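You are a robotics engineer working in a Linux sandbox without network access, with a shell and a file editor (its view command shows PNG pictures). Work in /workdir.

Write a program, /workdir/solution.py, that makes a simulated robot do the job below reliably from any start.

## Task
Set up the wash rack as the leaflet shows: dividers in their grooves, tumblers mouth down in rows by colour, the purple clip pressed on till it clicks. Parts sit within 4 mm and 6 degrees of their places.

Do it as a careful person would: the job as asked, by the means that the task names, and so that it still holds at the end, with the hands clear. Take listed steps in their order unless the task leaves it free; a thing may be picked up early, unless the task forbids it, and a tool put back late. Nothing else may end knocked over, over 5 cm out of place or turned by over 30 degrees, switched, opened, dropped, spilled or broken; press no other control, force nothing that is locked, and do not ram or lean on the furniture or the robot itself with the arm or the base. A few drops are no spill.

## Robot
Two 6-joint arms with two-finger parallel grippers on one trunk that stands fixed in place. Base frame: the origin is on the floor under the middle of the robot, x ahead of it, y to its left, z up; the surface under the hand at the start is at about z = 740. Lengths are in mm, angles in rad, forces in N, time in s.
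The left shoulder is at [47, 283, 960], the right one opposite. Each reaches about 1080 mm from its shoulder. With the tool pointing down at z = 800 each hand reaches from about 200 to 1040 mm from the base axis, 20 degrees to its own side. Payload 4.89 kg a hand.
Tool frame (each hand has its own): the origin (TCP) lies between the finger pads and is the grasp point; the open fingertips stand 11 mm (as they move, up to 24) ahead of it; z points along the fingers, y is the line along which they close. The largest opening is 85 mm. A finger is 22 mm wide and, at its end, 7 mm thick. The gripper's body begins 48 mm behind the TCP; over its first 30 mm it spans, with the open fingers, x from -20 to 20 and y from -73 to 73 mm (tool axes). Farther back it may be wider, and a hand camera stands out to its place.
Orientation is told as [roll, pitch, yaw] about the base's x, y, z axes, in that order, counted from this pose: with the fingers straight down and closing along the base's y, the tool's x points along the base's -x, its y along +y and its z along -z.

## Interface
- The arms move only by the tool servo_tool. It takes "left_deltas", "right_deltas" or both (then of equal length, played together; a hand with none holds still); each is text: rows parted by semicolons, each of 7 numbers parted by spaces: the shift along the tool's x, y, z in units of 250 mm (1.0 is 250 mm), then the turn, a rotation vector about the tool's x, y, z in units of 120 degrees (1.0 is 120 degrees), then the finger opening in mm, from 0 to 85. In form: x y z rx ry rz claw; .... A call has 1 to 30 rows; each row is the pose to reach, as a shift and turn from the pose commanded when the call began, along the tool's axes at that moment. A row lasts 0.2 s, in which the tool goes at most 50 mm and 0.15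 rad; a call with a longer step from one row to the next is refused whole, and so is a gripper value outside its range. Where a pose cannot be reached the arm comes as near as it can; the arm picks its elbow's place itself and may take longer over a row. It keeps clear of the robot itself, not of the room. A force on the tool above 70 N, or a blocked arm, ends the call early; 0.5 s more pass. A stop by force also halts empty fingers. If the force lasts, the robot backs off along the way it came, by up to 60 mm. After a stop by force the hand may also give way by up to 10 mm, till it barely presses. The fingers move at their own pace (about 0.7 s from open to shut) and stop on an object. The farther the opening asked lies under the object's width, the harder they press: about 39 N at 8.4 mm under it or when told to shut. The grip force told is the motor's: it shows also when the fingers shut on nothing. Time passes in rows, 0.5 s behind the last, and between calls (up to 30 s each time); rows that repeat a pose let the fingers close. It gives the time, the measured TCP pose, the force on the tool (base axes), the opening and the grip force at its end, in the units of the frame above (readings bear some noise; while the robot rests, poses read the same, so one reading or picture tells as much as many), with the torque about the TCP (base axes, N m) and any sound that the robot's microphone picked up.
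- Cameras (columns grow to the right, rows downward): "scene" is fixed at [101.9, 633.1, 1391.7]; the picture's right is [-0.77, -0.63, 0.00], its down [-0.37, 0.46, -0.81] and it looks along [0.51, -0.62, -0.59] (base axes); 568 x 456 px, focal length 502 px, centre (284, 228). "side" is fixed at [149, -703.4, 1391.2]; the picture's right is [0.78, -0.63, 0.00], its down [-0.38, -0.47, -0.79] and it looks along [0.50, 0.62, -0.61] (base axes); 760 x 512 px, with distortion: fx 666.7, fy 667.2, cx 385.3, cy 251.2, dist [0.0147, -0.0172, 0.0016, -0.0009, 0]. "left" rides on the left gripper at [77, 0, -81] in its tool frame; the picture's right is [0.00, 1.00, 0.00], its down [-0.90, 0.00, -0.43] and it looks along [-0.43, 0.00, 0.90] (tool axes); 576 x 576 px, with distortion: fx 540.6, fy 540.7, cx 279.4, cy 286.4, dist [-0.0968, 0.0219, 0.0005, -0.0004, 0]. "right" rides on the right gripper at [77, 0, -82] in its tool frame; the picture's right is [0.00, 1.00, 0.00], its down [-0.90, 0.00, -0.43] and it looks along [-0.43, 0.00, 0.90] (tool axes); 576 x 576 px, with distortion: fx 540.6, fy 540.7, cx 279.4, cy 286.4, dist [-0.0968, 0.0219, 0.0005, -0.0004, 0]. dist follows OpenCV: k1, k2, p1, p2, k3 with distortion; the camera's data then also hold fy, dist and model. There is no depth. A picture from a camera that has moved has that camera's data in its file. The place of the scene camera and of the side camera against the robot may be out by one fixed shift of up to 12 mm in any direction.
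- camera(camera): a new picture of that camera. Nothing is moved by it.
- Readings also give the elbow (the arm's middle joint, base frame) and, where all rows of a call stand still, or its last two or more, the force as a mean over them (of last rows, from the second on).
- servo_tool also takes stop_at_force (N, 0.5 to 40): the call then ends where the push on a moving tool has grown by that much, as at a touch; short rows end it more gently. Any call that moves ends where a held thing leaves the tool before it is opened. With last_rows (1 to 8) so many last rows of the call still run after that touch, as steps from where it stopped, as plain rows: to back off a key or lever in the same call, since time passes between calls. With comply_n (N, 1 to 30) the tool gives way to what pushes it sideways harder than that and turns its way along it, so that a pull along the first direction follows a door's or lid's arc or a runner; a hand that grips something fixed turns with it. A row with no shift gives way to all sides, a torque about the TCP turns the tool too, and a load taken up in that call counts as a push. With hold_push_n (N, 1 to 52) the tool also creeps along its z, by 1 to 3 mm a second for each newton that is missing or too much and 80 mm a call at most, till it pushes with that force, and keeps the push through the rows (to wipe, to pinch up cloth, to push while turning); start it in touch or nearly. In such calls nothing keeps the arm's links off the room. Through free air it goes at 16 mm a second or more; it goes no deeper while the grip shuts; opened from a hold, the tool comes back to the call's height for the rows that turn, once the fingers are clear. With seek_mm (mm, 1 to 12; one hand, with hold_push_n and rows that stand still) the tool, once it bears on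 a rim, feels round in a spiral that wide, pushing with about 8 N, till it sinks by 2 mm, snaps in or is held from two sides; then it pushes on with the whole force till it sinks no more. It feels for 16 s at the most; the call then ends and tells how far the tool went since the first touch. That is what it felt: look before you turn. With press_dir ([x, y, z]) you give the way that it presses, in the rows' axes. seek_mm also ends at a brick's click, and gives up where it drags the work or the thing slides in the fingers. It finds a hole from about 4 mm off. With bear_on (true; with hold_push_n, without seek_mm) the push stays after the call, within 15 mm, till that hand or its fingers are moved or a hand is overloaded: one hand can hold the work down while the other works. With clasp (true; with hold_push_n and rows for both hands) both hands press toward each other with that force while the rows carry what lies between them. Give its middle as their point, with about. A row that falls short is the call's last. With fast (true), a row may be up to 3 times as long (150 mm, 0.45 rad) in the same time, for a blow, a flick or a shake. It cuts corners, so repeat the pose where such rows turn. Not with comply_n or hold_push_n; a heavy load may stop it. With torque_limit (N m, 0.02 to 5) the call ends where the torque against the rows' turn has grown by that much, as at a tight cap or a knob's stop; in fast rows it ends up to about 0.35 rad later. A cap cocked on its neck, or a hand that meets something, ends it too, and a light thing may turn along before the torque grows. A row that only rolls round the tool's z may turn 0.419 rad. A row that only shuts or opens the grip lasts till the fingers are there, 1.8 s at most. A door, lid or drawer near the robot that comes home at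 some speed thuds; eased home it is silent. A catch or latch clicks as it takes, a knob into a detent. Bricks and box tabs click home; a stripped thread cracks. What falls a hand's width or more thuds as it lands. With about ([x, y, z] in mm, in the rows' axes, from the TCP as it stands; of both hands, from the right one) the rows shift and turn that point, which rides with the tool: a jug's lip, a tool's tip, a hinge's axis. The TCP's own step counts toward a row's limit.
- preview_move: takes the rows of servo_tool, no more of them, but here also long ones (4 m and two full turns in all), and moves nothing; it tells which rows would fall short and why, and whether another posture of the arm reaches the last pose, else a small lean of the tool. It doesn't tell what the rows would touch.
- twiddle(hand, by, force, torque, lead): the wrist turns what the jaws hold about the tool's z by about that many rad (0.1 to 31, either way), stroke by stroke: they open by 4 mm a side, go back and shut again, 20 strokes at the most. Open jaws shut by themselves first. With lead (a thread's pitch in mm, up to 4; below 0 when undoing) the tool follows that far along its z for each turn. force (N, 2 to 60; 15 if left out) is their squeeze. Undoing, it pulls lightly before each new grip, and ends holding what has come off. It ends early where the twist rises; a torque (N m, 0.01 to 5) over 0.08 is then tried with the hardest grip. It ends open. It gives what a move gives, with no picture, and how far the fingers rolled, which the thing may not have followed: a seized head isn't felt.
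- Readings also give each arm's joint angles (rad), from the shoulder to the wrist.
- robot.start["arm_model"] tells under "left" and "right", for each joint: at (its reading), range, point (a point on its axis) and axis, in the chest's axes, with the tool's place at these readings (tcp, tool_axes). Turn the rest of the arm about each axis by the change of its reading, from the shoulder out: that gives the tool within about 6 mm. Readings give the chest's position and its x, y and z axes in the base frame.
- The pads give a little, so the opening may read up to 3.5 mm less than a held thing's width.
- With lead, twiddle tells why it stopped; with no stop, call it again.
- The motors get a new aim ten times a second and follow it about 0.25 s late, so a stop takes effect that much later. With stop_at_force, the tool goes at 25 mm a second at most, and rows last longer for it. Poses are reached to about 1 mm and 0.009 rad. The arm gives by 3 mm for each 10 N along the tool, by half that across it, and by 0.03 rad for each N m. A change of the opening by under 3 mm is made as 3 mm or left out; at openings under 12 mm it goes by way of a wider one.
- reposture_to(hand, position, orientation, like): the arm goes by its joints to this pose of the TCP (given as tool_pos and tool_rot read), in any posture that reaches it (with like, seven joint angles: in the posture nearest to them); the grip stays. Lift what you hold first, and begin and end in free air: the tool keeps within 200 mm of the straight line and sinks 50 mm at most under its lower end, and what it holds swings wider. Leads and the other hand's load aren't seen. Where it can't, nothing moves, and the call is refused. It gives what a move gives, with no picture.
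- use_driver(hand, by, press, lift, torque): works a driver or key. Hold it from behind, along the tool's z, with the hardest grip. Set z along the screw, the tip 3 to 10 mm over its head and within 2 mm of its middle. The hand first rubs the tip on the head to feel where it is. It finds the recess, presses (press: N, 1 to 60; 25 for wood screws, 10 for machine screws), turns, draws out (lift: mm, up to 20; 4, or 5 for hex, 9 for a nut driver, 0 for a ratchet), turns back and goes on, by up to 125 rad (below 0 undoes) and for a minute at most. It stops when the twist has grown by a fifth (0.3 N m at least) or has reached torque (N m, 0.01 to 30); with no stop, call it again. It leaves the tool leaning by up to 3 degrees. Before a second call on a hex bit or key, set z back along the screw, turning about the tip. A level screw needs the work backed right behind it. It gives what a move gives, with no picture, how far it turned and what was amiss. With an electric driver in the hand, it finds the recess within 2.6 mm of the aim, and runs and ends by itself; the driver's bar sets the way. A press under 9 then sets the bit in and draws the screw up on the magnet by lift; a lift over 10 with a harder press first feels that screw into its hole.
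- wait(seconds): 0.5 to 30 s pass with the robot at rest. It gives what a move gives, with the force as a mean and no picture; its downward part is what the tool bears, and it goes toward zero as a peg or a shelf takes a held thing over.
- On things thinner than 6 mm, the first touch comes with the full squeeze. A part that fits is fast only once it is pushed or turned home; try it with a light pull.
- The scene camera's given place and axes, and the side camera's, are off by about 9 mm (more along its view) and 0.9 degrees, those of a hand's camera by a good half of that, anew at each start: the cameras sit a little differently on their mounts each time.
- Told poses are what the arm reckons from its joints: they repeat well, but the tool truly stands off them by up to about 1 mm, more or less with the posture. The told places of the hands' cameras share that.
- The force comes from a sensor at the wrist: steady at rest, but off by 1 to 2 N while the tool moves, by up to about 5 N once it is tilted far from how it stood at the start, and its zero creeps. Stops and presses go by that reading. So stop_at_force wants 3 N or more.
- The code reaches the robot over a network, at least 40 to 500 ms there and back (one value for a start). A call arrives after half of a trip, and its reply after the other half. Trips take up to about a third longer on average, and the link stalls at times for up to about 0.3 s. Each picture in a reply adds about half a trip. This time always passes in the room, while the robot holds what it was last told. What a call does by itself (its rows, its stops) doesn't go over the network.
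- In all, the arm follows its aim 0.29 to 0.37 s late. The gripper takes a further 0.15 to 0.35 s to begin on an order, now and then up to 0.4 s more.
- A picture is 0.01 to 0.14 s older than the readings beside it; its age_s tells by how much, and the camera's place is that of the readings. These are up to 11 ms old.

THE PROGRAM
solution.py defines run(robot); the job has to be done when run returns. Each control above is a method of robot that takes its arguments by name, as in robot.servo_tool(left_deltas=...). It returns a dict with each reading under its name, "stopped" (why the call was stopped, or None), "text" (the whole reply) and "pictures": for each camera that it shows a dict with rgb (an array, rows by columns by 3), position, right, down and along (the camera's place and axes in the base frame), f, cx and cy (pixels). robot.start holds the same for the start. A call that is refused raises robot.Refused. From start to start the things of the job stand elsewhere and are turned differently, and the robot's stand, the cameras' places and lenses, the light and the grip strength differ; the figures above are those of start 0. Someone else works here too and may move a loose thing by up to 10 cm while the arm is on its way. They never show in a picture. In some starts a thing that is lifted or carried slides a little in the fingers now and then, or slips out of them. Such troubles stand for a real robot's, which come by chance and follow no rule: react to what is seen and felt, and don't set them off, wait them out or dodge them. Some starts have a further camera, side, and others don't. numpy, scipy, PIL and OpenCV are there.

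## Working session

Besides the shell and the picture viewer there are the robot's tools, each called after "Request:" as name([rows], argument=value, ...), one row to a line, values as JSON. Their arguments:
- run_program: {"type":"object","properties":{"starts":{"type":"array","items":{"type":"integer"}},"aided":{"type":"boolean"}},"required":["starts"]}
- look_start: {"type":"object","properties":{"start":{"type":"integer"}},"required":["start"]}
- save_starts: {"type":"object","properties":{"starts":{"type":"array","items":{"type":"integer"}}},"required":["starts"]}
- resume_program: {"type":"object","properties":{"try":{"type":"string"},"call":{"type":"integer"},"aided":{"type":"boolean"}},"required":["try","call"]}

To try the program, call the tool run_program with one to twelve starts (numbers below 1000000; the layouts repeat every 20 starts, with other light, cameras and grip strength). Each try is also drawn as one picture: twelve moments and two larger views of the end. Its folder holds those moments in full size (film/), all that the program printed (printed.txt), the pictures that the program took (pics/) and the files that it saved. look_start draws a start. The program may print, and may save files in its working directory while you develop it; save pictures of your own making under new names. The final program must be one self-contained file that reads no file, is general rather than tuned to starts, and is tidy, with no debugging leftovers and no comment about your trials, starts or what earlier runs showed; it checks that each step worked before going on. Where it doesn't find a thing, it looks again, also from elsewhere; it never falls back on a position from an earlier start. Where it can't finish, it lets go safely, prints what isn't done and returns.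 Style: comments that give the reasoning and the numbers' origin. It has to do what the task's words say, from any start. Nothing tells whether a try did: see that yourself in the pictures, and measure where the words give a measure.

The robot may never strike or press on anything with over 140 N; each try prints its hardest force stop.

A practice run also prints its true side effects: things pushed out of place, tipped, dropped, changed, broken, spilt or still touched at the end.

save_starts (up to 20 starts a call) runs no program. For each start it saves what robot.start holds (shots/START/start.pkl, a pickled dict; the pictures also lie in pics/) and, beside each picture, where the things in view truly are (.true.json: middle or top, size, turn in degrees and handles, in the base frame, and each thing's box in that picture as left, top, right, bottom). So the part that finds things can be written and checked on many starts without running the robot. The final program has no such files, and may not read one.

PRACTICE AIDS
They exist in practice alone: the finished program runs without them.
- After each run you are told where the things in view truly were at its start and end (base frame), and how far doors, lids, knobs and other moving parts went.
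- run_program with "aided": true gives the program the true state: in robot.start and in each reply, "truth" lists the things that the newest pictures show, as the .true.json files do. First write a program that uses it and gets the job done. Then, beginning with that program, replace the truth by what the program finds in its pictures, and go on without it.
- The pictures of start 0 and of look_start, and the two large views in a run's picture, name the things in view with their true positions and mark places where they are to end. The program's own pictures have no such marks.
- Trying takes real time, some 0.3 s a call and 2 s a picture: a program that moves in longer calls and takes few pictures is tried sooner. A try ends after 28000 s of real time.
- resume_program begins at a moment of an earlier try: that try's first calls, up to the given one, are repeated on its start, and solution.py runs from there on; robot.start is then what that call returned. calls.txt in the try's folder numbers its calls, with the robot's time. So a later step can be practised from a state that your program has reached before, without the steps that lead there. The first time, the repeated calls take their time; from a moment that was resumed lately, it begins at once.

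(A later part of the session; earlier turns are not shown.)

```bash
                    for play in (25, 12) for lean in leans for yaw in yaws]
        level = np.arctan2(up[1], up[0]) + np.array([0, np.pi])
        return [leaning_grasp(lowest, yaw, lean, width, 20, cost)
                for lean in np.radians(np.arange(-150, 151, 7.5)) for yaw in level
                for lowest, width, cost in ((TUMBLER_HEIGHT - 26, 47, 0.3), (40, 50, 0), (20, 53, 1))]


class Divider(Part):
    """A 4 mm plate. Origin in the middle of the lower edge, x along it; blue ones are notched above, yellow below."""
    name = "divider"
    probe = np.array([(x, 0, z) for x in np.linspace(-100, 100, 12) for z in (1.5, 26, 50.5)])
    symmetry, lookalikes = spins(2), [np.eye(3), turn(EX, np.pi)]
    lying = turn(EX, np.pi / 2)
    spacing, view_distance, least_area = 1.5, 370, 500
    hover, force, entered, slack, proud = 68, 6, 44, 44, 0
    shifts = [(x, 0, 0) for x in (0, 2.5, -2.5, 5, -5)]  # the hand fixes it across its faces, but not along them

    def __init__(self, colour, pose=None):
        # Two end tabs, the unbroken half and the middle tab; the notches between the tabs are 5.5 mm wide.
        end, inner, outer = DIVIDER_HALF, GROOVE - 2.75, GROOVE + 2.75
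        tab = [(outer, 20), (outer, 47.5), (outer + 3, 52), (end - 2, 52), (end, 50), (end, 20)]
        halves = [[(end - 2, 0), (end, 2), (end, 26)], [(inner, 20), (inner, 47.5), (inner - 3, 52)]]
        shapes = [tab, [(-x, z) for x, z in tab], *(half + [(-x, z) for x, z in half] for half in halves)]
        self.solid = [np.array([(x, y, z if colour == "blue" else DIVIDER_HEIGHT - z)
                                for x, z in shape for y in (-2, 2)]) for shape in shapes]
        super().__init__(colour, pose)

    def grasps(self, pose):
        """By the faces over the upper edge, clear of the notches; best in the middle and deep."""
        return [Grasp([x, 0, DIVIDER_HEIGHT - depth], hand_axes(yaw, lean), 4, play,
                      abs(x) / 25 + (30 - depth) / 8 + (24 - play) / 8 + 3 * abs(lean))
                for x in (0, -15, 15, -55, 55, -70, 70, -82, 82) for depth in (30, 20, 13) for play in (24, 13)
                for yaw in (0, np.pi) for lean in (0, -0.25, 0.25)]

    def edge_grasps(self, pose):
        """Across the long edges of one that lies; best near an end, so that the middle is left to the other hand.

        Where it lies at a slant, the hand may stand more upright than it, as far as the pads' friction holds.
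        """
        slant, grasps = np.arctan2(pose.R[2, 2], pose.R[2, 1]), []
        for roll in {0, *(share * slant for share in (0.5, 0.8, 1) if 0.1 < share * abs(slant) < 0.55)}:
            rolled = turn(EX, roll) @ self.lying.T
            width = DIVIDER_HEIGHT * np.cos(roll) + 4 * abs(np.sin(roll))
            for x, depth, play, yaw, lean in itertools.product((-18, 18, -56, 56, -72, 72, -88, 88), (10, 5, 1.5, 0),
                                                               (18, 9), (0, np.pi), (0, -0.15, 0.15, -0.3, 0.3)):
                down = depth + DIVIDER_HEIGHT / 2 * abs(np.sin(roll)) - 11 * abs(np.sin(lean))
                cost = abs(abs(x) - 56) / 30 + 6 / (1 + depth) + (18 - play) / 8 + 10 * abs(lean) + 6 * abs(roll)
                tips = self.middle + x * EX - down * rolled[:, 2]
                grasps.append(Grasp(tips, rolled @ hand_axes(yaw, lean), width, play, cost))
        return grasps


class Clip(Part):
    """A U, 40 mm long and 13 mm thick. Origin in the middle, y along the slot, z towards the back."""
    name = "clip"
    solid = [np.vstack([box(-6.7, 6.7, -18.8, 18.8, 1, 17), box(-5.6, 5.6, -19.9, 19.9, 1, 17),
                        box(-5.6, 5.6, -18.8, 18.8, 1, CLIP_HALF)]),
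             *(np.vstack([box(3.25, 6.8, -20, 20, -15.2, 1), box(6, 6.8, -20, 20, -CLIP_HALF, 1)]) * [side, 1, 1]
               for side in (-1, 1))]
    probe = np.array(list(itertools.product((-5.5, 5.5), (-18.5, 0, 18.5), (-17, 0, 17))))
    symmetry, lookalikes = spins(2), [turn(EX, k * np.pi / 2) for k in range(4)]
    lying = turn(EY, -np.pi / 2)
    spacing, view_distance, least_area = 1.0, 200, 250
    hover, force, entered, slack, proud = 27, 8, 15, 2.5, 5
    shifts = [(0, 0, 0), (1.2, 0, 0), (-1.2, 0, 0), (0, 2, 0), (0, -2, 0), (2.5, 0, 0), (-2.5, 0, 0)]

    def grasps(self, pose):
        """Flat on a face, by its ends. On edge, by its faces or ends, or where room is short by its top 11 mm."""
        up = pose.R[2]
        leans, yaws = np.radians(np.arange(-157.5, 158, 7.5)), (0, np.pi)
        if abs(up[0]) > 0.8:
            grasps = []
            for axes in (hand_axes(yaw, lean) for lean in leans for yaw in yaws):
                # The pads' lowest corner comes 5 mm under the clip's middle, which keeps it just off the table.
                edge = axes[:, 0] * np.sign(axes[:, 0] @ up + 1e-6)
                corner = -5 * up + (6 - 8 * edge[2] - 8 * axes[2, 2] * (axes[2, 2] > 0)) * EZ
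                grasps.append(Grasp(corner + 11 * edge, axes, 39.5, 20))
            return grasps
        top = unit(up * [0, 1, 1])
        pinch = top * ((self.points @ top).max() - 11)
        return ([leaning_grasp(-6, yaw + np.pi / 2, lean, 13, 22) for lean in leans for yaw in yaws]
                + [leaning_grasp(2, yaw, lean, 39.5, 20, 2) for lean in leans for yaw in yaws]
                + [Grasp(pinch + aside * np.cross(top, y), np.array([np.cross(top, y), y, -top]).T, 13, 9, 4)
                   for y in (EX, -EX) for aside in (0, -7, 7, -14, 14)])


EOF
cat > src/b_vision.py <<'EOF'
# ------------------------------------------------------------------------------------------------------------ Pictures

# A hand camera's nominal pose in the tool frame, from the robot's description, and how far (mm, mrad) along and about
# its own axes it may truly be off.
MOUNT = Pose((76.8, 0.0, -81.6), turn(EY, -np.radians(25.45)) @ np.array([EY, -EX, EZ]).T)
MOUNT_SPREAD = np.array([4, 4, 7, 8, 8, 8.0])

# Colours are points (ln R/G, ln B/G) counted from the table's, so that neither shade nor a colour cast moves them.
# Each has a range of hue (degrees) round that of its parts, and a least strength. The rack is faintly beige.
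HUES = {"red": (-22, 20, 0.25), "orange": (-64, -24, 0.40), "yellow": (-100, -70, 0.42),
        "green": (-175, -125, 0.15), "blue": (105, 150, 0.20), "purple": (45, 88, 0.25)}
BEIGE = np.float32([0.5, -0.87])

# How far (mm, mrad) a fit may move a part that stands on a known level, and one that may lie anyhow.
ON_LEVEL = np.array([10, 10, 0, 0, 0, 100.0])
FREE = np.array([10, 10, 10, 200, 200, 200.0])

# The share of an outline that has to lie on the picture's edges: more than chance gives, less than shadows and
# neighbours leave over.
PART_FITS, RACK_FITS = 0.45, 0.6


def sample(image, uv):
    """The image's values between pixels. The points are folded into rows, as remap takes no very long ones."""
    uv = np.asarray(uv, np.float32)
    flat = uv.reshape(-1, 2)
    rows = -(-len(flat) // 1000)
    grid = np.resize(flat, (rows, 1000, 2))
    out = cv2.remap(np.asarray(image, np.float32), grid, None, cv2.INTER_LINEAR, borderMode=cv2.BORDER_REPLICATE)
    return out.reshape(rows * 1000, -1)[:len(flat)].reshape(uv.shape[:-1] + image.shape[2:])


def log_chroma(rgb):
    """(ln R/G, ln B/G); the blur and the offset keep the grain of dark places from looking coloured."""
    log = np.log(cv2.GaussianBlur(rgb, (0, 0), 0.8) + 6)
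    return np.dstack([log[..., 0] - log[..., 1], log[..., 2] - log[..., 1]])


class View:
    """A hand camera's picture, with its lens, its pose and a mask for each colour.

    Without a known neutral, the picture's commonest colour is taken for the table's.
    """

    def __init__(self, picture, neutral, fix, gap, mount):
        self.rgb = picture["rgb"].astype(np.float32)
        self.size = np.array(self.rgb.shape[1::-1])
        axes = np.array([picture["right"], picture["down"], picture["along"]], float).T
        self.told = Pose(picture["position"], Rotation.from_matrix(axes).as_matrix())
        self.f = np.array([picture["f"], picture.get("fy") or picture["f"]], float)
        self.centre = np.array([picture["cx"], picture["cy"]], float)
        self.dist = np.zeros(5) if picture.get("dist") is None else np.array(picture["dist"], float)
        chroma = log_chroma(self.rgb)
        self.neutral = np.median(chroma, axis=(0, 1)) if neutral is None else neutral
        self.chroma = chroma - self.neutral.astype(np.float32)
        hue = np.degrees(np.arctan2(self.chroma[..., 1], self.chroma[..., 0]))
        strength = np.linalg.norm(self.chroma, axis=2)
        self.gap, self.mount, self.blocks = gap, mount, []
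        self.blanked = {name: np.zeros(hue.shape, np.uint8) for name in HUES}
        self.correct(fix)
        self.masks = {name: cv2.medianBlur(((hue > lo) & (hue < hi) & (strength > least)).astype(np.uint8), 3)
                      for name, (lo, hi, least) in HUES.items()}
        self.coloured = cv2.dilate(cv2.morphologyEx(sum(self.masks.values()), cv2.MORPH_OPEN, np.ones((3, 3))),
                                   np.ones((7, 7)))

    def correct(self, fix):
        """Applies the camera's mounting error, and blanks out the fingers (tip, pad and link) as seen from there."""
        self.pose = self.told.nudged(fix)
        self.tool = self.told * self.mount.inv()
        self.fingers = np.zeros(self.rgb.shape[:2], np.uint8)
        inner, tip = self.gap / 2, tip_reach(self.gap)
        for side, piece in itertools.product((-1, 1), (box(-11.5, 11.5, inner - 0.5, inner + 9, tip - 40, tip + 0.5),
                                                       box(-11.5, 11.5, inner, inner + 14, tip - 40, tip - 6),
                                                       box(-20, 20, inner, inner + 32, tip - 60, tip - 38))):
            uv = self.project(self.tool(piece * [1, side, 1]))
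            cv2.fillConvexPoly(self.fingers, cv2.convexHull(np.round(uv).astype(np.int32)), 1)

    def pixels(self, local):
        """Pixels of points in the camera's frame, by OpenCV's lens model, which holds only near the picture."""
        xy = local[..., :2] / np.maximum(local[..., 2:], 1.0)
        x, y = xy[..., 0], xy[..., 1]
        k1, k2, p1, p2, k3 = self.dist
        r2 = np.minimum(x * x + y * y, 1.5)
        gain = 1 + r2 * (k1 + r2 * (k2 + r2 * k3))
        return np.stack([x * gain + 2 * p1 * x * y + p2 * (r2 + 2 * x * x),
                         y * gain + p1 * (r2 + 2 * y * y) + 2 * p2 * x * y], -1) * self.f + self.centre

    def project(self, points):
        return self.pixels((np.asarray(points, float) - self.pose.p) @ self.pose.R)

    def rays(self, uv):
        seen = (np.asarray(uv, float).reshape(-1, 2) - self.centre) / self.f
        xy = cv2.undistortPoints(seen[:, None], np.eye(3), self.dist)[:, 0]
        return np.c_[xy, np.ones(len(xy))] @ self.pose.R.T

    def on_level(self, uv, z):
        """Where the pixels' rays meet a height."""
        rays = self.rays(uv)
        return self.pose.p + rays * ((z - self.pose.p[2]) / np.minimum(rays[:, 2:], -1e-3))

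    def shows(self, uv, margin=3):
        """Which pixels are inside the picture and not behind the fingers."""
        return ((uv > margin) & (uv < self.size - 1 - margin)).all(-1) & (sample(self.fingers, uv) < 0.01)

    def normals(self, points, along):
        """The normals in the picture of edges that run through the points along these directions."""
        step = self.project(points + along) - self.project(points)
        return np.c_[step[:, 1], -step[:, 0]] / np.linalg.norm(step, axis=1, keepdims=True).clip(1e-9)

    def strongest_edge(self, uv, normal, reach):
        """Offset along each normal of the strongest step within reach, and whether it stands clear of the grain."""
        steps = np.arange(-reach - 1, reach + 1.01, 0.5)
        profile = sample(self.rgb, uv[:, None] + normal[:, None] * steps[:, None])
        slope = np.linalg.norm(profile[:, 3:] - profile[:, :-3], axis=2)
        slope = slope[:, 1:] + slope[:, :-1]
        best = slope.argmax(1)
        at = best.clip(1, slope.shape[1] - 2)
        # The top of a parabola through three neighbours gives a fraction of a pixel.
        a, b, c = (slope[np.arange(len(uv)), at + k] for k in (-1, 0, 1))
        offset = steps[at + 2] + 0.25 * (c - a) / np.maximum(2 * b - a - c, 1e-3)
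        return offset, (best == at) & (b > 16)


def solve(residual, spreads, scale=0.4, worth=1.0, start=None):
    """Robust Gauss-Newton; each unknown is expected within its spread of zero, and is fixed where that is 0.

    The weights narrow step by step to the scale (pixels), so that wrong matches drop out.
    """
    spreads = np.asarray(spreads, float)
    free = np.flatnonzero(spreads)
    x = np.zeros(len(spreads)) if start is None else np.array(start, float)
    for _ in range(3):
        r = residual(x)
        jac = np.array([(residual(x + 0.01 * np.eye(len(x))[k]) - r) / 0.01 for k in free]).T
        step = np.zeros(len(free))
        for width in np.array([16, 8, 4, 2, 1, 1, 1]) * scale:
            weight = worth / (1 + ((r + jac @ step) / width) ** 2)
            prior = 1 / spreads[free] ** 2
            step = -np.linalg.solve((jac.T * weight) @ jac + np.diag(prior), (jac.T * weight) @ r + prior * x[free])
        x[free] += step
    return x


def misfit_of(pose, views, matches):
    """Pixels between a posed thing's edge points and the edges matched to them, across those edges."""
    return np.concatenate([((view.project(pose(m[0])) - m[1]) * m[2]).sum(1) for view, m in zip(views, matches)])


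# ---------------------------------------------------------------------------------------------------- Finding the rack

def rack_edges(rack, view, with_floor):
    """Points on those edges of the rack (its own frame) that the camera sees against something farther off.

    With each comes the direction in which the rack ends there, and whether it is on the rim.
    """
    eye = rack.inv()(view.pose.p)
    span = RACK_HALF - RACK_WALL - 5  # keeps out of the corners
    groups = []
    for out, along in (spin.R.T[:2] for spin in spins(4)):
        spread = np.linspace(-span, span, 50)[:, None] * along + RACK_HEIGHT * EZ
        if eye @ out < RACK_HALF:
            groups.append((spread + RACK_HALF * out, out, True))
        if eye @ out > RACK_HALF - RACK_WALL:
            groups.append((spread + (RACK_HALF - RACK_WALL) * out, -out, True))
        if with_floor:
            holes = (np.arange(-6, 6) + 0.5) * GRID_PITCH
            a, b = np.meshgrid(holes + GRID_HOLE / 2, np.r_[holes - 2, holes + 2])
            floor = a.reshape(-1, 1) * out + b.reshape(-1, 1) * along + RACK_FLOOR * EZ
            at_rim = floor + (eye - floor) * (RACK_HEIGHT - RACK_FLOOR) / (eye[2] - RACK_FLOOR)
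            groups.append((floor[(floor @ out < eye @ out) & (np.abs(at_rim[:, :2]).max(1) < span)], -out, False))
    points, beyond, on_rim = zip(*groups)
    counts = [len(group) for group in points]
    return np.vstack(points), np.repeat(beyond, counts, 0), np.repeat(on_rim, counts)


def match_rack(rack, view, reach_mm, with_floor):
    """The rack's edge points with an edge nearby: points, pixels, normals, which are on the rim; which in sight are."""
    points, beyond, on_rim = rack_edges(rack, view, with_floor)
    uv = view.project(rack(points))
    free = view.shows(uv, 6) & (sample(view.coloured, uv) < 0.01)
    points, beyond, on_rim, uv = points[free], beyond[free], on_rim[free], uv[free]
    if not len(uv):
        return points, uv, uv, on_rim, on_rim
    normal = view.normals(rack(points), np.cross(beyond, EZ) @ rack.R.T)
    reach = max(2, round(reach_mm * view.f[0] / np.linalg.norm(rack(RACK_HEIGHT * EZ) - view.pose.p)))
    offset, clear = view.strongest_edge(uv, normal, reach)
    found = uv + normal * offset[:, None]
    # Wall and grid bars are both 6 mm thick, so edges alone also fit 6 mm off. The table behind an edge is not beige.
    against_table = ~on_rim | ((points * beyond).sum(1) > 0)
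    paler = (sample(view.chroma, found - 2.5 * normal) - sample(view.chroma, found + 2.5 * normal)) @ BEIGE
    clear &= ~against_table | (paler > 0.025)
    return points[clear], found[clear], normal[clear], on_rim[clear], on_rim


def rack_agreement(rack, view):
    """The share of the rim and of the floor's grid in sight that lies on edges of the picture, whichever is less.

    Too little of the rim in sight counts against the fit; too little of the floor, as in a full rack, does not.
    """
    match = match_rack(rack, view, 1.5, True)
    good = np.abs(misfit_of(rack, [view], [match])) < 1.2
    rim = good[match[3]].sum() / max(match[4].sum(), 40)
    floor = (good[~match[3]].sum() + 30) / ((~match[4]).sum() + 30)
    return min(rim, 1.2 * floor)


def fit_rack(rack, view, reaches=(3, 2, 1.5, 1.2), height_free=False):
    """The pose nearby that puts the rack's edges on the picture's, and its agreement.

    Edges are sought within half a wall's thickness at most, and those of the fine grid only once the rim is close.
    """
    for reach in reaches:
        match = match_rack(rack, view, reach, reach < 3)
        if match[3].sum() < 20:
            return rack, 0.0
        spreads = [10, 10, 10 * height_free, 0, 0, 50]
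        rack = rack.nudged(solve(lambda x: misfit_of(rack.nudged(x), [view], [match]), spreads))
    return rack, rack_agreement(rack, view)


def rack_candidates(view, table, around, radius):
    """The four best squares of the rim's size within a radius of a point.

    For each yaw the picture is laid flat at the rim's height, in cells of a quarter of a wall's thickness. A wall is
    then a beige stripe between two edges; the root of its score makes four fair walls beat one strong line.
    """
    cell = RACK_WALL / 4
    ticks = np.arange(-radius - RACK_HALF - 10, radius + RACK_HALF + 10, cell)
    outer, inner = round(RACK_HALF / cell), round((RACK_HALF - RACK_WALL) / cell)
    middle = (outer + inner) // 2
    log = np.log(cv2.GaussianBlur(view.rgb, (0, 0), 0.7).mean(2) + 10)
    beige = np.clip(view.chroma @ BEIGE, 0, 0.25) * (view.coloured < 0.5)
    image = np.dstack([log, beige.astype(np.float32)])
    found = []
    for yaw in np.radians(np.arange(0, 90, 1.5)):
        frame = Pose([around[0], around[1], table], turn(EZ, yaw))
        corners = np.linspace(0, len(ticks) - 1, 33) * cell + ticks[0]
        coarse = view.project(frame(np.dstack(np.meshgrid(corners, corners) + (np.full((33, 33), RACK_HEIGHT),))))
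        at = np.linspace(0, 32, len(ticks), dtype=np.float32)
        uv = cv2.remap(coarse.astype(np.float32), *np.meshgrid(at, at), cv2.INTER_LINEAR)
        flat = cv2.remap(image, uv, None, cv2.INTER_LINEAR)
        seen = 1 - cv2.remap(view.fingers, uv, None, cv2.INTER_NEAREST, borderValue=1)
        score = 0
        for axis in (0, 1):
            line = (1, 2 * inner) if axis == 1 else (2 * inner, 1)
            step = np.abs(np.roll(flat, 1, axis) - np.roll(flat, -1, axis))
            edge = cv2.blur(np.minimum(step[..., 0] / 0.25 + step[..., 1] / 0.15, 1) * seen, line)
            tint = cv2.blur(flat[..., 1] * seen, line) / 0.2
            for side in (-1, 1):
                wall = (np.roll(edge, side * outer, axis) + np.roll(edge, side * inner, axis)
                        + np.roll(tint, side * middle, axis) - np.roll(tint, side * (outer + 4), axis))
                score = score + np.sqrt(np.maximum(wall, 0))
        score = score[outer + 4:-outer - 4, outer + 4:-outer - 4]
        row, col = np.unravel_index(score.argmax(), score.shape)
        found.append((score.max(), Pose(frame([ticks[col + outer + 4], ticks[row + outer + 4], 0]), frame.R)))
    return [pose for _, pose in sorted(found, key=lambda item: -item[0])[:4]]


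def find_rack(view, table, around, radius, height_free=False):
    """The best fit of the rack near a point; a poor one is tried again a wall's thickness off in each direction."""
    def best(poses):
        return max((fit_rack(pose, view, height_free=height_free) for pose in poses), key=lambda fit: fit[1])
    rack, agree = best(rack_candidates(view, table, around, radius))
    if agree < 0.75:
        rack, agree = best(rack * Pose((x, y, 0)) for x, y in itertools.product((0, -RACK_WALL, RACK_WALL), repeat=2))
    return rack, agree


def facing_like(rack, known):
    """The rack's rim looks the same every quarter turn: takes the turn nearest to a known pose."""
    return min((rack * spin for spin in spins(4)), key=lambda pose: pose.gap_to(known)[1])


def nub_scores(rack, views):
    """For each of the four walls, how much whiter the places of the two nubs are than the rim beside them."""
    scores, mid = np.zeros(4), RACK_HALF - RACK_WALL / 2
    for (k, spin), view, side in itertools.product(enumerate(spins(4)), views, (-1, 1)):
        uv = view.project((rack * spin)([[mid, side * (NUB + 1), RACK_HEIGHT + 4],
                                         [mid, side * (NUB + 22), RACK_HEIGHT], [mid, side * 4, RACK_HEIGHT]]))
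        if view.shows(uv).all():
            beige = sample(view.chroma, uv) @ BEIGE
            light = np.log(sample(view.rgb, uv).mean(1) + 6)
            scores[k] += beige[1:].mean() - beige[0] + 0.5 * (light[0] - light[1:].mean())
    return scores


# ------------------------------------------------------------------------------------------------ Calibrating a camera

def match_fingers(views):
    """The camera's mounting error as far as the open fingers show it, and their misfit as a function of that error."""
    # Four edges of an open finger in the tool frame; the first three are dark against the table.
    edges = [((-11, 42.7, -12), (-11, 42.7, 5)), ((-6, 42.8, 11), (6, 42.8, 11)),
             ((9.7, 44, 9.7), (9.7, 48.5, 9.7)), ((11, 44.1, -12), (11, 44.1, 5))]
    points = np.vstack([np.linspace(a, b, 10) * [1, side, 1] for side in (-1, 1) for a, b in edges])
    along = np.repeat([unit(np.subtract(b, a)) * [1, side, 1] for side in (-1, 1) for a, b in edges], 10, 0)
    # In the mean of the pictures the fingers stay sharp and the background blurs.
    view = copy.copy(views[0])
    view.rgb, view.pose = np.mean([each.rgb for each in views], 0), view.mount
    normal, found = view.normals(points, along), view.project(points)
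    log = np.log(view.rgb.mean(2) + 10)
    # So near the lens, a mounting error of a few mm shifts a finger by up to 70 pixels.
    shifts = np.dstack(np.meshgrid(*[np.arange(-70.0, 71)] * 2)).reshape(-1, 1, 2)
    for finger in (slice(0, 40), slice(40, 80)):
        dark, across = found[finger][:30], normal[finger][:30]
        outward = 1.5 * across * np.sign(((dark - found[finger].mean(0)) * across).sum(1, keepdims=True))
        contrast = sample(log, dark + shifts + outward) - sample(log, dark + shifts - outward)
        found[finger] += shifts[np.minimum(contrast, 0.4).mean(1).argmax()]
    clear = np.ones(len(points), bool)

    def misfit(fix):
        return ((view.pixels(view.mount.nudged(fix).inv()(points)) - found) * normal).sum(1)[clear]
    fix = solve(misfit, MOUNT_SPREAD, 3, 0.5)
    for reach in (4, 2):
        view.pose = view.mount.nudged(fix)
        offset, clear = view.strongest_edge(view.project(points), normal, reach)
        found = view.project(points) + normal * offset[:, None]
        fix = solve(misfit, MOUNT_SPREAD, 0.4, 0.5, fix)
    return fix, misfit


def calibrate(views, rack):
    """Mounting error of a hand camera and the rack's pose, from views of the rack at several yaws; or None.

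    An error of the camera turns with the hand while the rack stays, which tells the two apart. Only the fingers show
    how far the camera is off along the tool.
    """
    fix, finger_misfit = match_fingers(views)

    def joint_fit(matches, fix, rack, scale):
        def misfit(x):
            moved = rack.nudged(x[6:])
            return np.concatenate([finger_misfit(x[:6])] + [
                ((view.pixels((view.told.nudged(x[:6]).inv() * moved)(m[0])) - m[1]) * m[2]).sum(1)
                for view, m in matches])
        # Points along one edge err together, so each is worth only a fraction.
        worth = np.concatenate([np.full(len(finger_misfit(fix)), 0.5)] + [np.where(m[3], 0.2, 0.1) for _, m in matches])
        x = solve(misfit, np.r_[MOUNT_SPREAD, 30, 30, 30, 0, 0, 100], scale, worth, np.r_[fix, np.zeros(6)])
        return x[:6], rack.nudged(x[6:])

    # The first view is a close one, which shows too little of the rim to find the rack by itself.
    matches = []
    for view in views[1:]:
        view.correct(fix)
        own, agree = find_rack(view, rack.p[2], rack.p, 20, True)
        if agree > 0.5:
            matches.append((view, match_rack(facing_like(own, rack), view, 1.5, True)))
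    if len(matches) < 3:
        return None
    for scale in (1.5, 0.6, 0.4, 0.4):
        fix, rack = joint_fit(matches, fix, rack, scale)
        for view in views:
            view.correct(fix)
        matches = [(view, match_rack(rack, view, 1.5, True)) for view in views]
    return (fix, rack) if all(rack_agreement(rack, view) > RACK_FITS for view in views[1:]) else None


# --------------------------------------------------------------------------------------------------- Finding the parts

def outline(solid, pose, view, spacing):
    """Points (in the solid's frame) along the outline that the camera sees, with outward normals in the picture."""
    hulls, edges = [], []
    for piece in solid:
        local = view.pose.inv()(pose(piece))
        flat = (1000 * local[:, :2] / local[:, 2:].clip(5)).astype(np.float32)
        ring = cv2.convexHull(flat, returnPoints=False)[:, 0]
        hulls.append(flat[ring])
        a, stretch = piece[ring], piece[np.roll(ring, -1)] - piece[ring]
        length = np.linalg.norm(stretch, axis=1)
        ends = np.cumsum(length)
        walked = np.arange(spacing / 2, ends[-1], spacing)
        k = np.searchsorted(ends, walked)
        along = stretch[k] / length[k, None]
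        edges.append((a[k] + along * (walked - ends[k] + length[k])[:, None], along))
    points, along = (np.vstack(column) for column in zip(*edges))
    normal = view.normals(pose(points), 0.1 * along @ pose.R.T)
    local = view.pose.inv()(pose(points))
    # Where one piece's outline runs across another piece, there is no edge to see.
    beyond = 1000 * local[:, :2] / local[:, 2:].clip(5) + 2 * normal
    free = local[:, 2] > 30
    if len(solid) > 1:
        free &= [all(cv2.pointPolygonTest(hull, tuple(point), False) < 0 for hull in hulls) for point in beyond]
    return points[free], normal[free]


def match_outline(part, pose, view, reach_mm, keep=None):
    """Where the part's colour ends next to each outline point; also how many of the points are in sight."""
    points, normal = outline(part.solid, pose, view, part.spacing)
    uv = view.project(pose(points))
    free = view.shows(uv, 5) & view.shows(uv + 4 * normal, 2) & (sample(view.blanked[part.colour], uv) < 0.01)
    if keep is not None:
        free &= keep(points)
    for block in view.blocks:
        free &= ~block.hides(pose(points), view.pose.p)
    points, normal, uv = points[free], normal[free], uv[free]
    if not len(uv):
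        return points, uv, normal, 0
    reach = max(3, round(reach_mm * view.f[0] / np.linalg.norm(pose.p - view.pose.p)))
    steps = np.arange(-reach - 2, reach + 3)
    line = uv[:, None] + normal[:, None] * steps[:, None]
    inside = sample(view.masks[part.colour], line) > 0.5
    ends = inside[:, :-3] & inside[:, 1:-2] & ~inside[:, 2:-1] & ~inside[:, 3:] & view.shows(line[:, 3:], 1)
    nearest = np.where(ends, np.abs(steps[1:-2] + 0.5), np.inf).argmin(1)
    rough = uv + normal * ((steps[1:-2][nearest] + 0.5) * ends.any(1))[:, None]
    # The mask's end is only good to a few pixels, and against a part of the same colour there is none.
    offset, clear = view.strongest_edge(rough, normal, 3)
    good = clear & (ends.any(1) | inside[:, reach])
    return points[good], (rough + normal * offset[:, None])[good], normal[good], len(uv)


def fit_part(part, pose, views, spreads, reaches=(8, 4, 2), keep=None, axes=np.eye(3)):
    """Fits a part's outline to its colour, free along and about the given axes as far as the spreads allow.

    Gives the pose and the share of the outline in sight that agrees.
    """
    frame = Pose(pose(part.middle), axes)
    inner, x, agree = frame.inv() * pose, np.zeros(6), 0.0
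    for reach in reaches:
        matches = [match_outline(part, frame.nudged(x) * inner, view, reach, keep) for view in views]
        if sum(len(m[0]) for m in matches) < 10:
            return pose, 0.0

        def misfit(x):
            return misfit_of(frame.nudged(x) * inner, views, matches)
        x = solve(misfit, spreads, 0.7, 0.3, x)
        agree = (np.abs(misfit(x)) < 1.8).sum() / sum(m[3] for m in matches)
    return frame.nudged(x) * inner, agree


def above(height):
    """Picks the points above a height, for a part whose foot is hidden."""
    return lambda points: points[:, 2] > height


def blobs(view, colour, least):
    """The pixels (column, row) of each patch of a colour, largest first."""
    _, labels, stats, _ = cv2.connectedComponentsWithStats(view.masks[colour] * (1 - view.fingers))
    order = 1 + np.argsort(-stats[1:, cv2.CC_STAT_AREA])
    return [np.argwhere(labels == k)[:, ::-1] for k in order if stats[k, cv2.CC_STAT_AREA] >= least]


def distinct(fits, apart):
    """Of good fits (pose, agreement) closer together than apart, the best one each; the best first."""
    kept = []
    for pose, agree in sorted(fits, key=lambda fit: -fit[1]):
        if agree > PART_FITS and all(np.linalg.norm(pose.p - other.p) > apart for other, _ in kept):
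            kept.append((pose, agree))
    return kept


def standing_tumblers(part, view, level):
    """Tumblers standing on a level: places where the whole outline is filled with the colour, fitted to its edge."""
    mask = view.masks[part.colour]
    rows, cols = np.nonzero(cv2.erode(mask, np.ones((9, 9)))[::4, ::4])
    if not len(rows):
        return []
    # Any pixel of the colour may be the middle of an upturned foot.
    places = view.on_level(4.0 * np.c_[cols, rows], level + TUMBLER_HEIGHT - 5)
    places = np.unique(np.round(places[np.linalg.norm(places - view.pose.p, axis=1) < 900] / 3) * 3, axis=0)
    places[:, 2] = level
    probe = part.probe * [0.93, 0.93, 1]
    uv = view.project(places[:, None] + probe)
    seen = view.shows(uv)
    own = sample(mask, uv) * seen
    # What is out of sight or behind another colour counts in part; the top is less likely to be hidden than the mouth.
    hidden = np.maximum(~seen, sample(view.coloured, uv)) * (1 - own)
    hidden[:, len(probe) // 2:] *= 0.5
    score = (own + 0.7 * hidden).mean(1)
    fits = []
    while len(score) and score.max() > 0.8:
        place = places[score > score.max() - 0.01]
        place = place[np.linalg.norm(place - place[0], axis=1) < 12].mean(0)
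        fits.append(fit_part(part, Pose(place), [view], ON_LEVEL * [1, 1, 0, 0, 0, 0]))
        score[np.linalg.norm(places - place, axis=1) < 20] = 0
    return distinct(fits, 45)


def standing_dividers(part, view, level):
    """Dividers standing on edge on a level: long thin patches of the colour, fitted from either end."""
    fits = []
    for uv in blobs(view, part.colour, 150):
        flat = view.on_level(uv, level + 0.75 * DIVIDER_HEIGHT)[:, :2]
        middle = flat.mean(0)
        along = np.linalg.svd(flat - middle, full_matrices=False)[2][0]
        extent = (flat - middle) @ along
        if 100 < np.ptp(extent) < 280:
            axes = turn(EZ, np.arctan2(along[1], along[0]))
            for centre in (extent.min() + DIVIDER_HALF, extent.max() - DIVIDER_HALF):
                start = Pose([*middle + centre * along, level], axes)
                fits.append(fit_part(part, start, [view], ON_LEVEL, (14, 8, 4, 2), above(40), axes))
    return distinct(fits, 25)


def blank_out(view, colour, parts):
    """Takes parts whose poses are known out of a colour's mask, so that only unknown ones are left in it."""
    for part in parts:
        if part.colour == colour:
            ring = cv2.convexHull(np.round(view.project(part.pose(part.points)).clip(-2000, 2000)).astype(np.int32))
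            cv2.fillConvexPoly(view.blanked[colour], ring, 1)
            cv2.polylines(view.blanked[colour], [ring], True, 1, 5)
    view.masks[colour] *= 1 - view.blanked[colour]


def patch_near(view, part, point):
    """The pixels of the part's colour that lie where it could be if it touched the ray through a point."""
    size = np.linalg.norm(np.ptp(part.points, axis=0)) * view.f[0] / np.linalg.norm(point - view.pose.p)
    aim = view.project(point)
    patches = [uv for uv in blobs(view, part.colour, 60) if np.linalg.norm(uv - aim, axis=1).min() < size / 2 + 60]
    if not patches:
        return None
    # Something in front may cut the part into several patches.
    main = patches[0]
    return np.vstack([uv for uv in patches if len(uv) > len(main) / 6
                      and np.linalg.norm(uv - main.mean(0), axis=1).max() < 0.8 * size or uv is main])


def search_pose(part, views, around):
    """A part's pose in any attitude near a point, from views out of several directions, with its agreement.

    A swarm of poses is bred towards those whose probe points fall on the part's colour in every view and span
    its whole patch. The best is then fitted to the outline, in each of the attitudes that look nearly the same.
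    """
    patches = [patch_near(view, part, around) for view in views]
    if any(uv is None for uv in patches):
        return None, 0.0
    # The swarm begins where the rays through the patches' middles come nearest to each other.
    rays = [unit(view.rays(uv.mean(0))[0]) for view, uv in zip(views, patches)]
    across = [np.eye(3) - np.outer(ray, ray) for ray in rays]
    around = np.linalg.solve(sum(across), sum(plane @ view.pose.p for plane, view in zip(across, views)))
    compass = np.array([spin.R[:2, 0] for spin in spins(12)]).T
    clues = []
    for view, uv in zip(views, patches):
        # A point costs its distance (mm) from the colour, but little where the part may be hidden.
        scale = np.linalg.norm(around - view.pose.p) / view.f[0]
        away = scale * cv2.distanceTransform(1 - view.masks[part.colour], cv2.DIST_L2, 5)
        hidden = np.pad(np.maximum(view.fingers, view.coloured)[1:-1, 1:-1], 1, constant_values=1) > 0.5
        clues.append((view, np.where(hidden, away.clip(0, 3), np.sqrt(3 * away).clip(0, away)).astype(np.float32),
                      np.percentile(uv @ compass, 99.5, axis=0), scale))

    def cost(points):
        total = 0
        for view, penalty, extent, scale in clues:
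            uv = view.project(points)
            uncovered = scale * (extent - (uv @ compass).max(1)).clip(0)
            total = total + sample(penalty, uv).mean(1) + np.log1p(uncovered).mean(1)
        return total
    random, half = np.random.default_rng(0), np.ptp(part.points, axis=0) / 2
    swing = 20 / (20 + np.linalg.norm(np.cross(np.eye(3), half), axis=1))  # less about axes that swing the ends far
    fits = []
    while len(fits) < 4 * len(part.lookalikes) and max((agree for _, agree in fits), default=0) < 0.8:
        places = around + random.normal(size=(4000, 3)) * half.max() / 8
        turns = Rotation.from_quat(random.normal(size=(4000, 4)))
        for width in np.geomspace(1, 0.05, 18):
            points = np.einsum("nij,kj->nki", turns.as_matrix(), part.probe - part.middle) + places[:, None]
            parents = np.tile(np.argsort(cost(points))[:40], 25)
            noise = random.normal(size=(len(parents), 6)) * width * (np.arange(len(parents)) >= 40)[:, None]
            places = places[parents] + noise[:, :3] * (3 + half.max() / 10)
            turns = turns[parents] * Rotation.from_rotvec(noise[:, 3:] * swing)
        best = Pose(places[0], turns[0].as_matrix()) * Pose(-part.middle)
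        fits += [fit_part(part, part.turned(best, flip), views, FREE, (6, 4, 2.5, 1.5)) for flip in part.lookalikes]
    return max(fits, key=lambda fit: fit[1])


EOF
grep -n "View(" tmp/*.py | head -20
```

```text
tmp/lib.py:31:            if e[2] not in o.neutral: o.neutral[e[2]]=View(e[1]).neutral
tmp/lib.py:34:        v=View(e[1],o.neutral[e[2]],fix,e[0].get(e[2]+'_finger_gap'))
tmp/s3.py:5:    ims+= [bgr(View(v[1]),.75) for v in (V[1],V[2],V[0])]
tmp/s4.py:5:    v=View(V[i][1]); print(i,v.told.p,v.told.R[:,2])
tmp/t1.py:5:    t=time.time(); v=View(V[2][1],gap=85)
tmp/t12.py:3:vs=[View(R.L[i][1],R.neutral['left'],gap=85) for i in range(1,7)]
tmp/t13.py:3:    L=getlog(s,n); v=View(L[1 if n==9 else 2][1],gap=85); v.correct(match_fingers([v])[0]); r0,q=find_rack(v,738,(700,20),200,True); print(s,round(q,2),end=' ')
tmp/t13.py:5:        vs=[View(L[i][1],View(L[0 if h=='left' or n==11 else 18][1]).neutral if 0 else None,gap=85) for i in ids]
tmp/t13.py:6:        nt=View(L[{(9,'left'):0,(9,'right'):18,(11,'left'):1,(11,'right'):0}[n,h]][1]).neutral
tmp/t13.py:7:        vs=[View(L[i][1],nt,gap=85) for i in ids]
tmp/t14.py:10:nt=View(V[19][1]).neutral
tmp/t14.py:11:vs=[View(V[i][1],nt,fx,85) for i in (15,16,17,18)]
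tmp/t15.py:8:    vs=[View(V[i][1],gap=85) for i in range(3)]
tmp/t17.py:3:L=getlog(1,16); nt=View(L[1][1]).neutral
tmp/t17.py:8:    vs=[View(L[i][1],nt,gap=85) for i in ids]
tmp/t17.py:12:R=Run(1,16); v=View(L[1][1],gap=85); fx=match_fingers([v])[0]; print(fx)
tmp/t17.py:14:    v=View(L[i][1],nt,fx,85); v.told=v.told.shifted(toolof(L[i]).p-v.tool.p); v.correct(fx)
tmp/t17.py:19:  vs=[View(L[i][1],nt,gap=85) for i in (7,8,6,5)]; rr=r.shifted(np.array([d,d,0]))
tmp/t2.py:37:    L=getlog(s,9); r0,q=find_rack(View(L[1][1],gap=85),735,(700,20),200,True)
tmp/t2.py:39:        vs=[View(L[i][1],gap=85) for i in ids]; own=[own_fit(v,r0) for v in vs]
```

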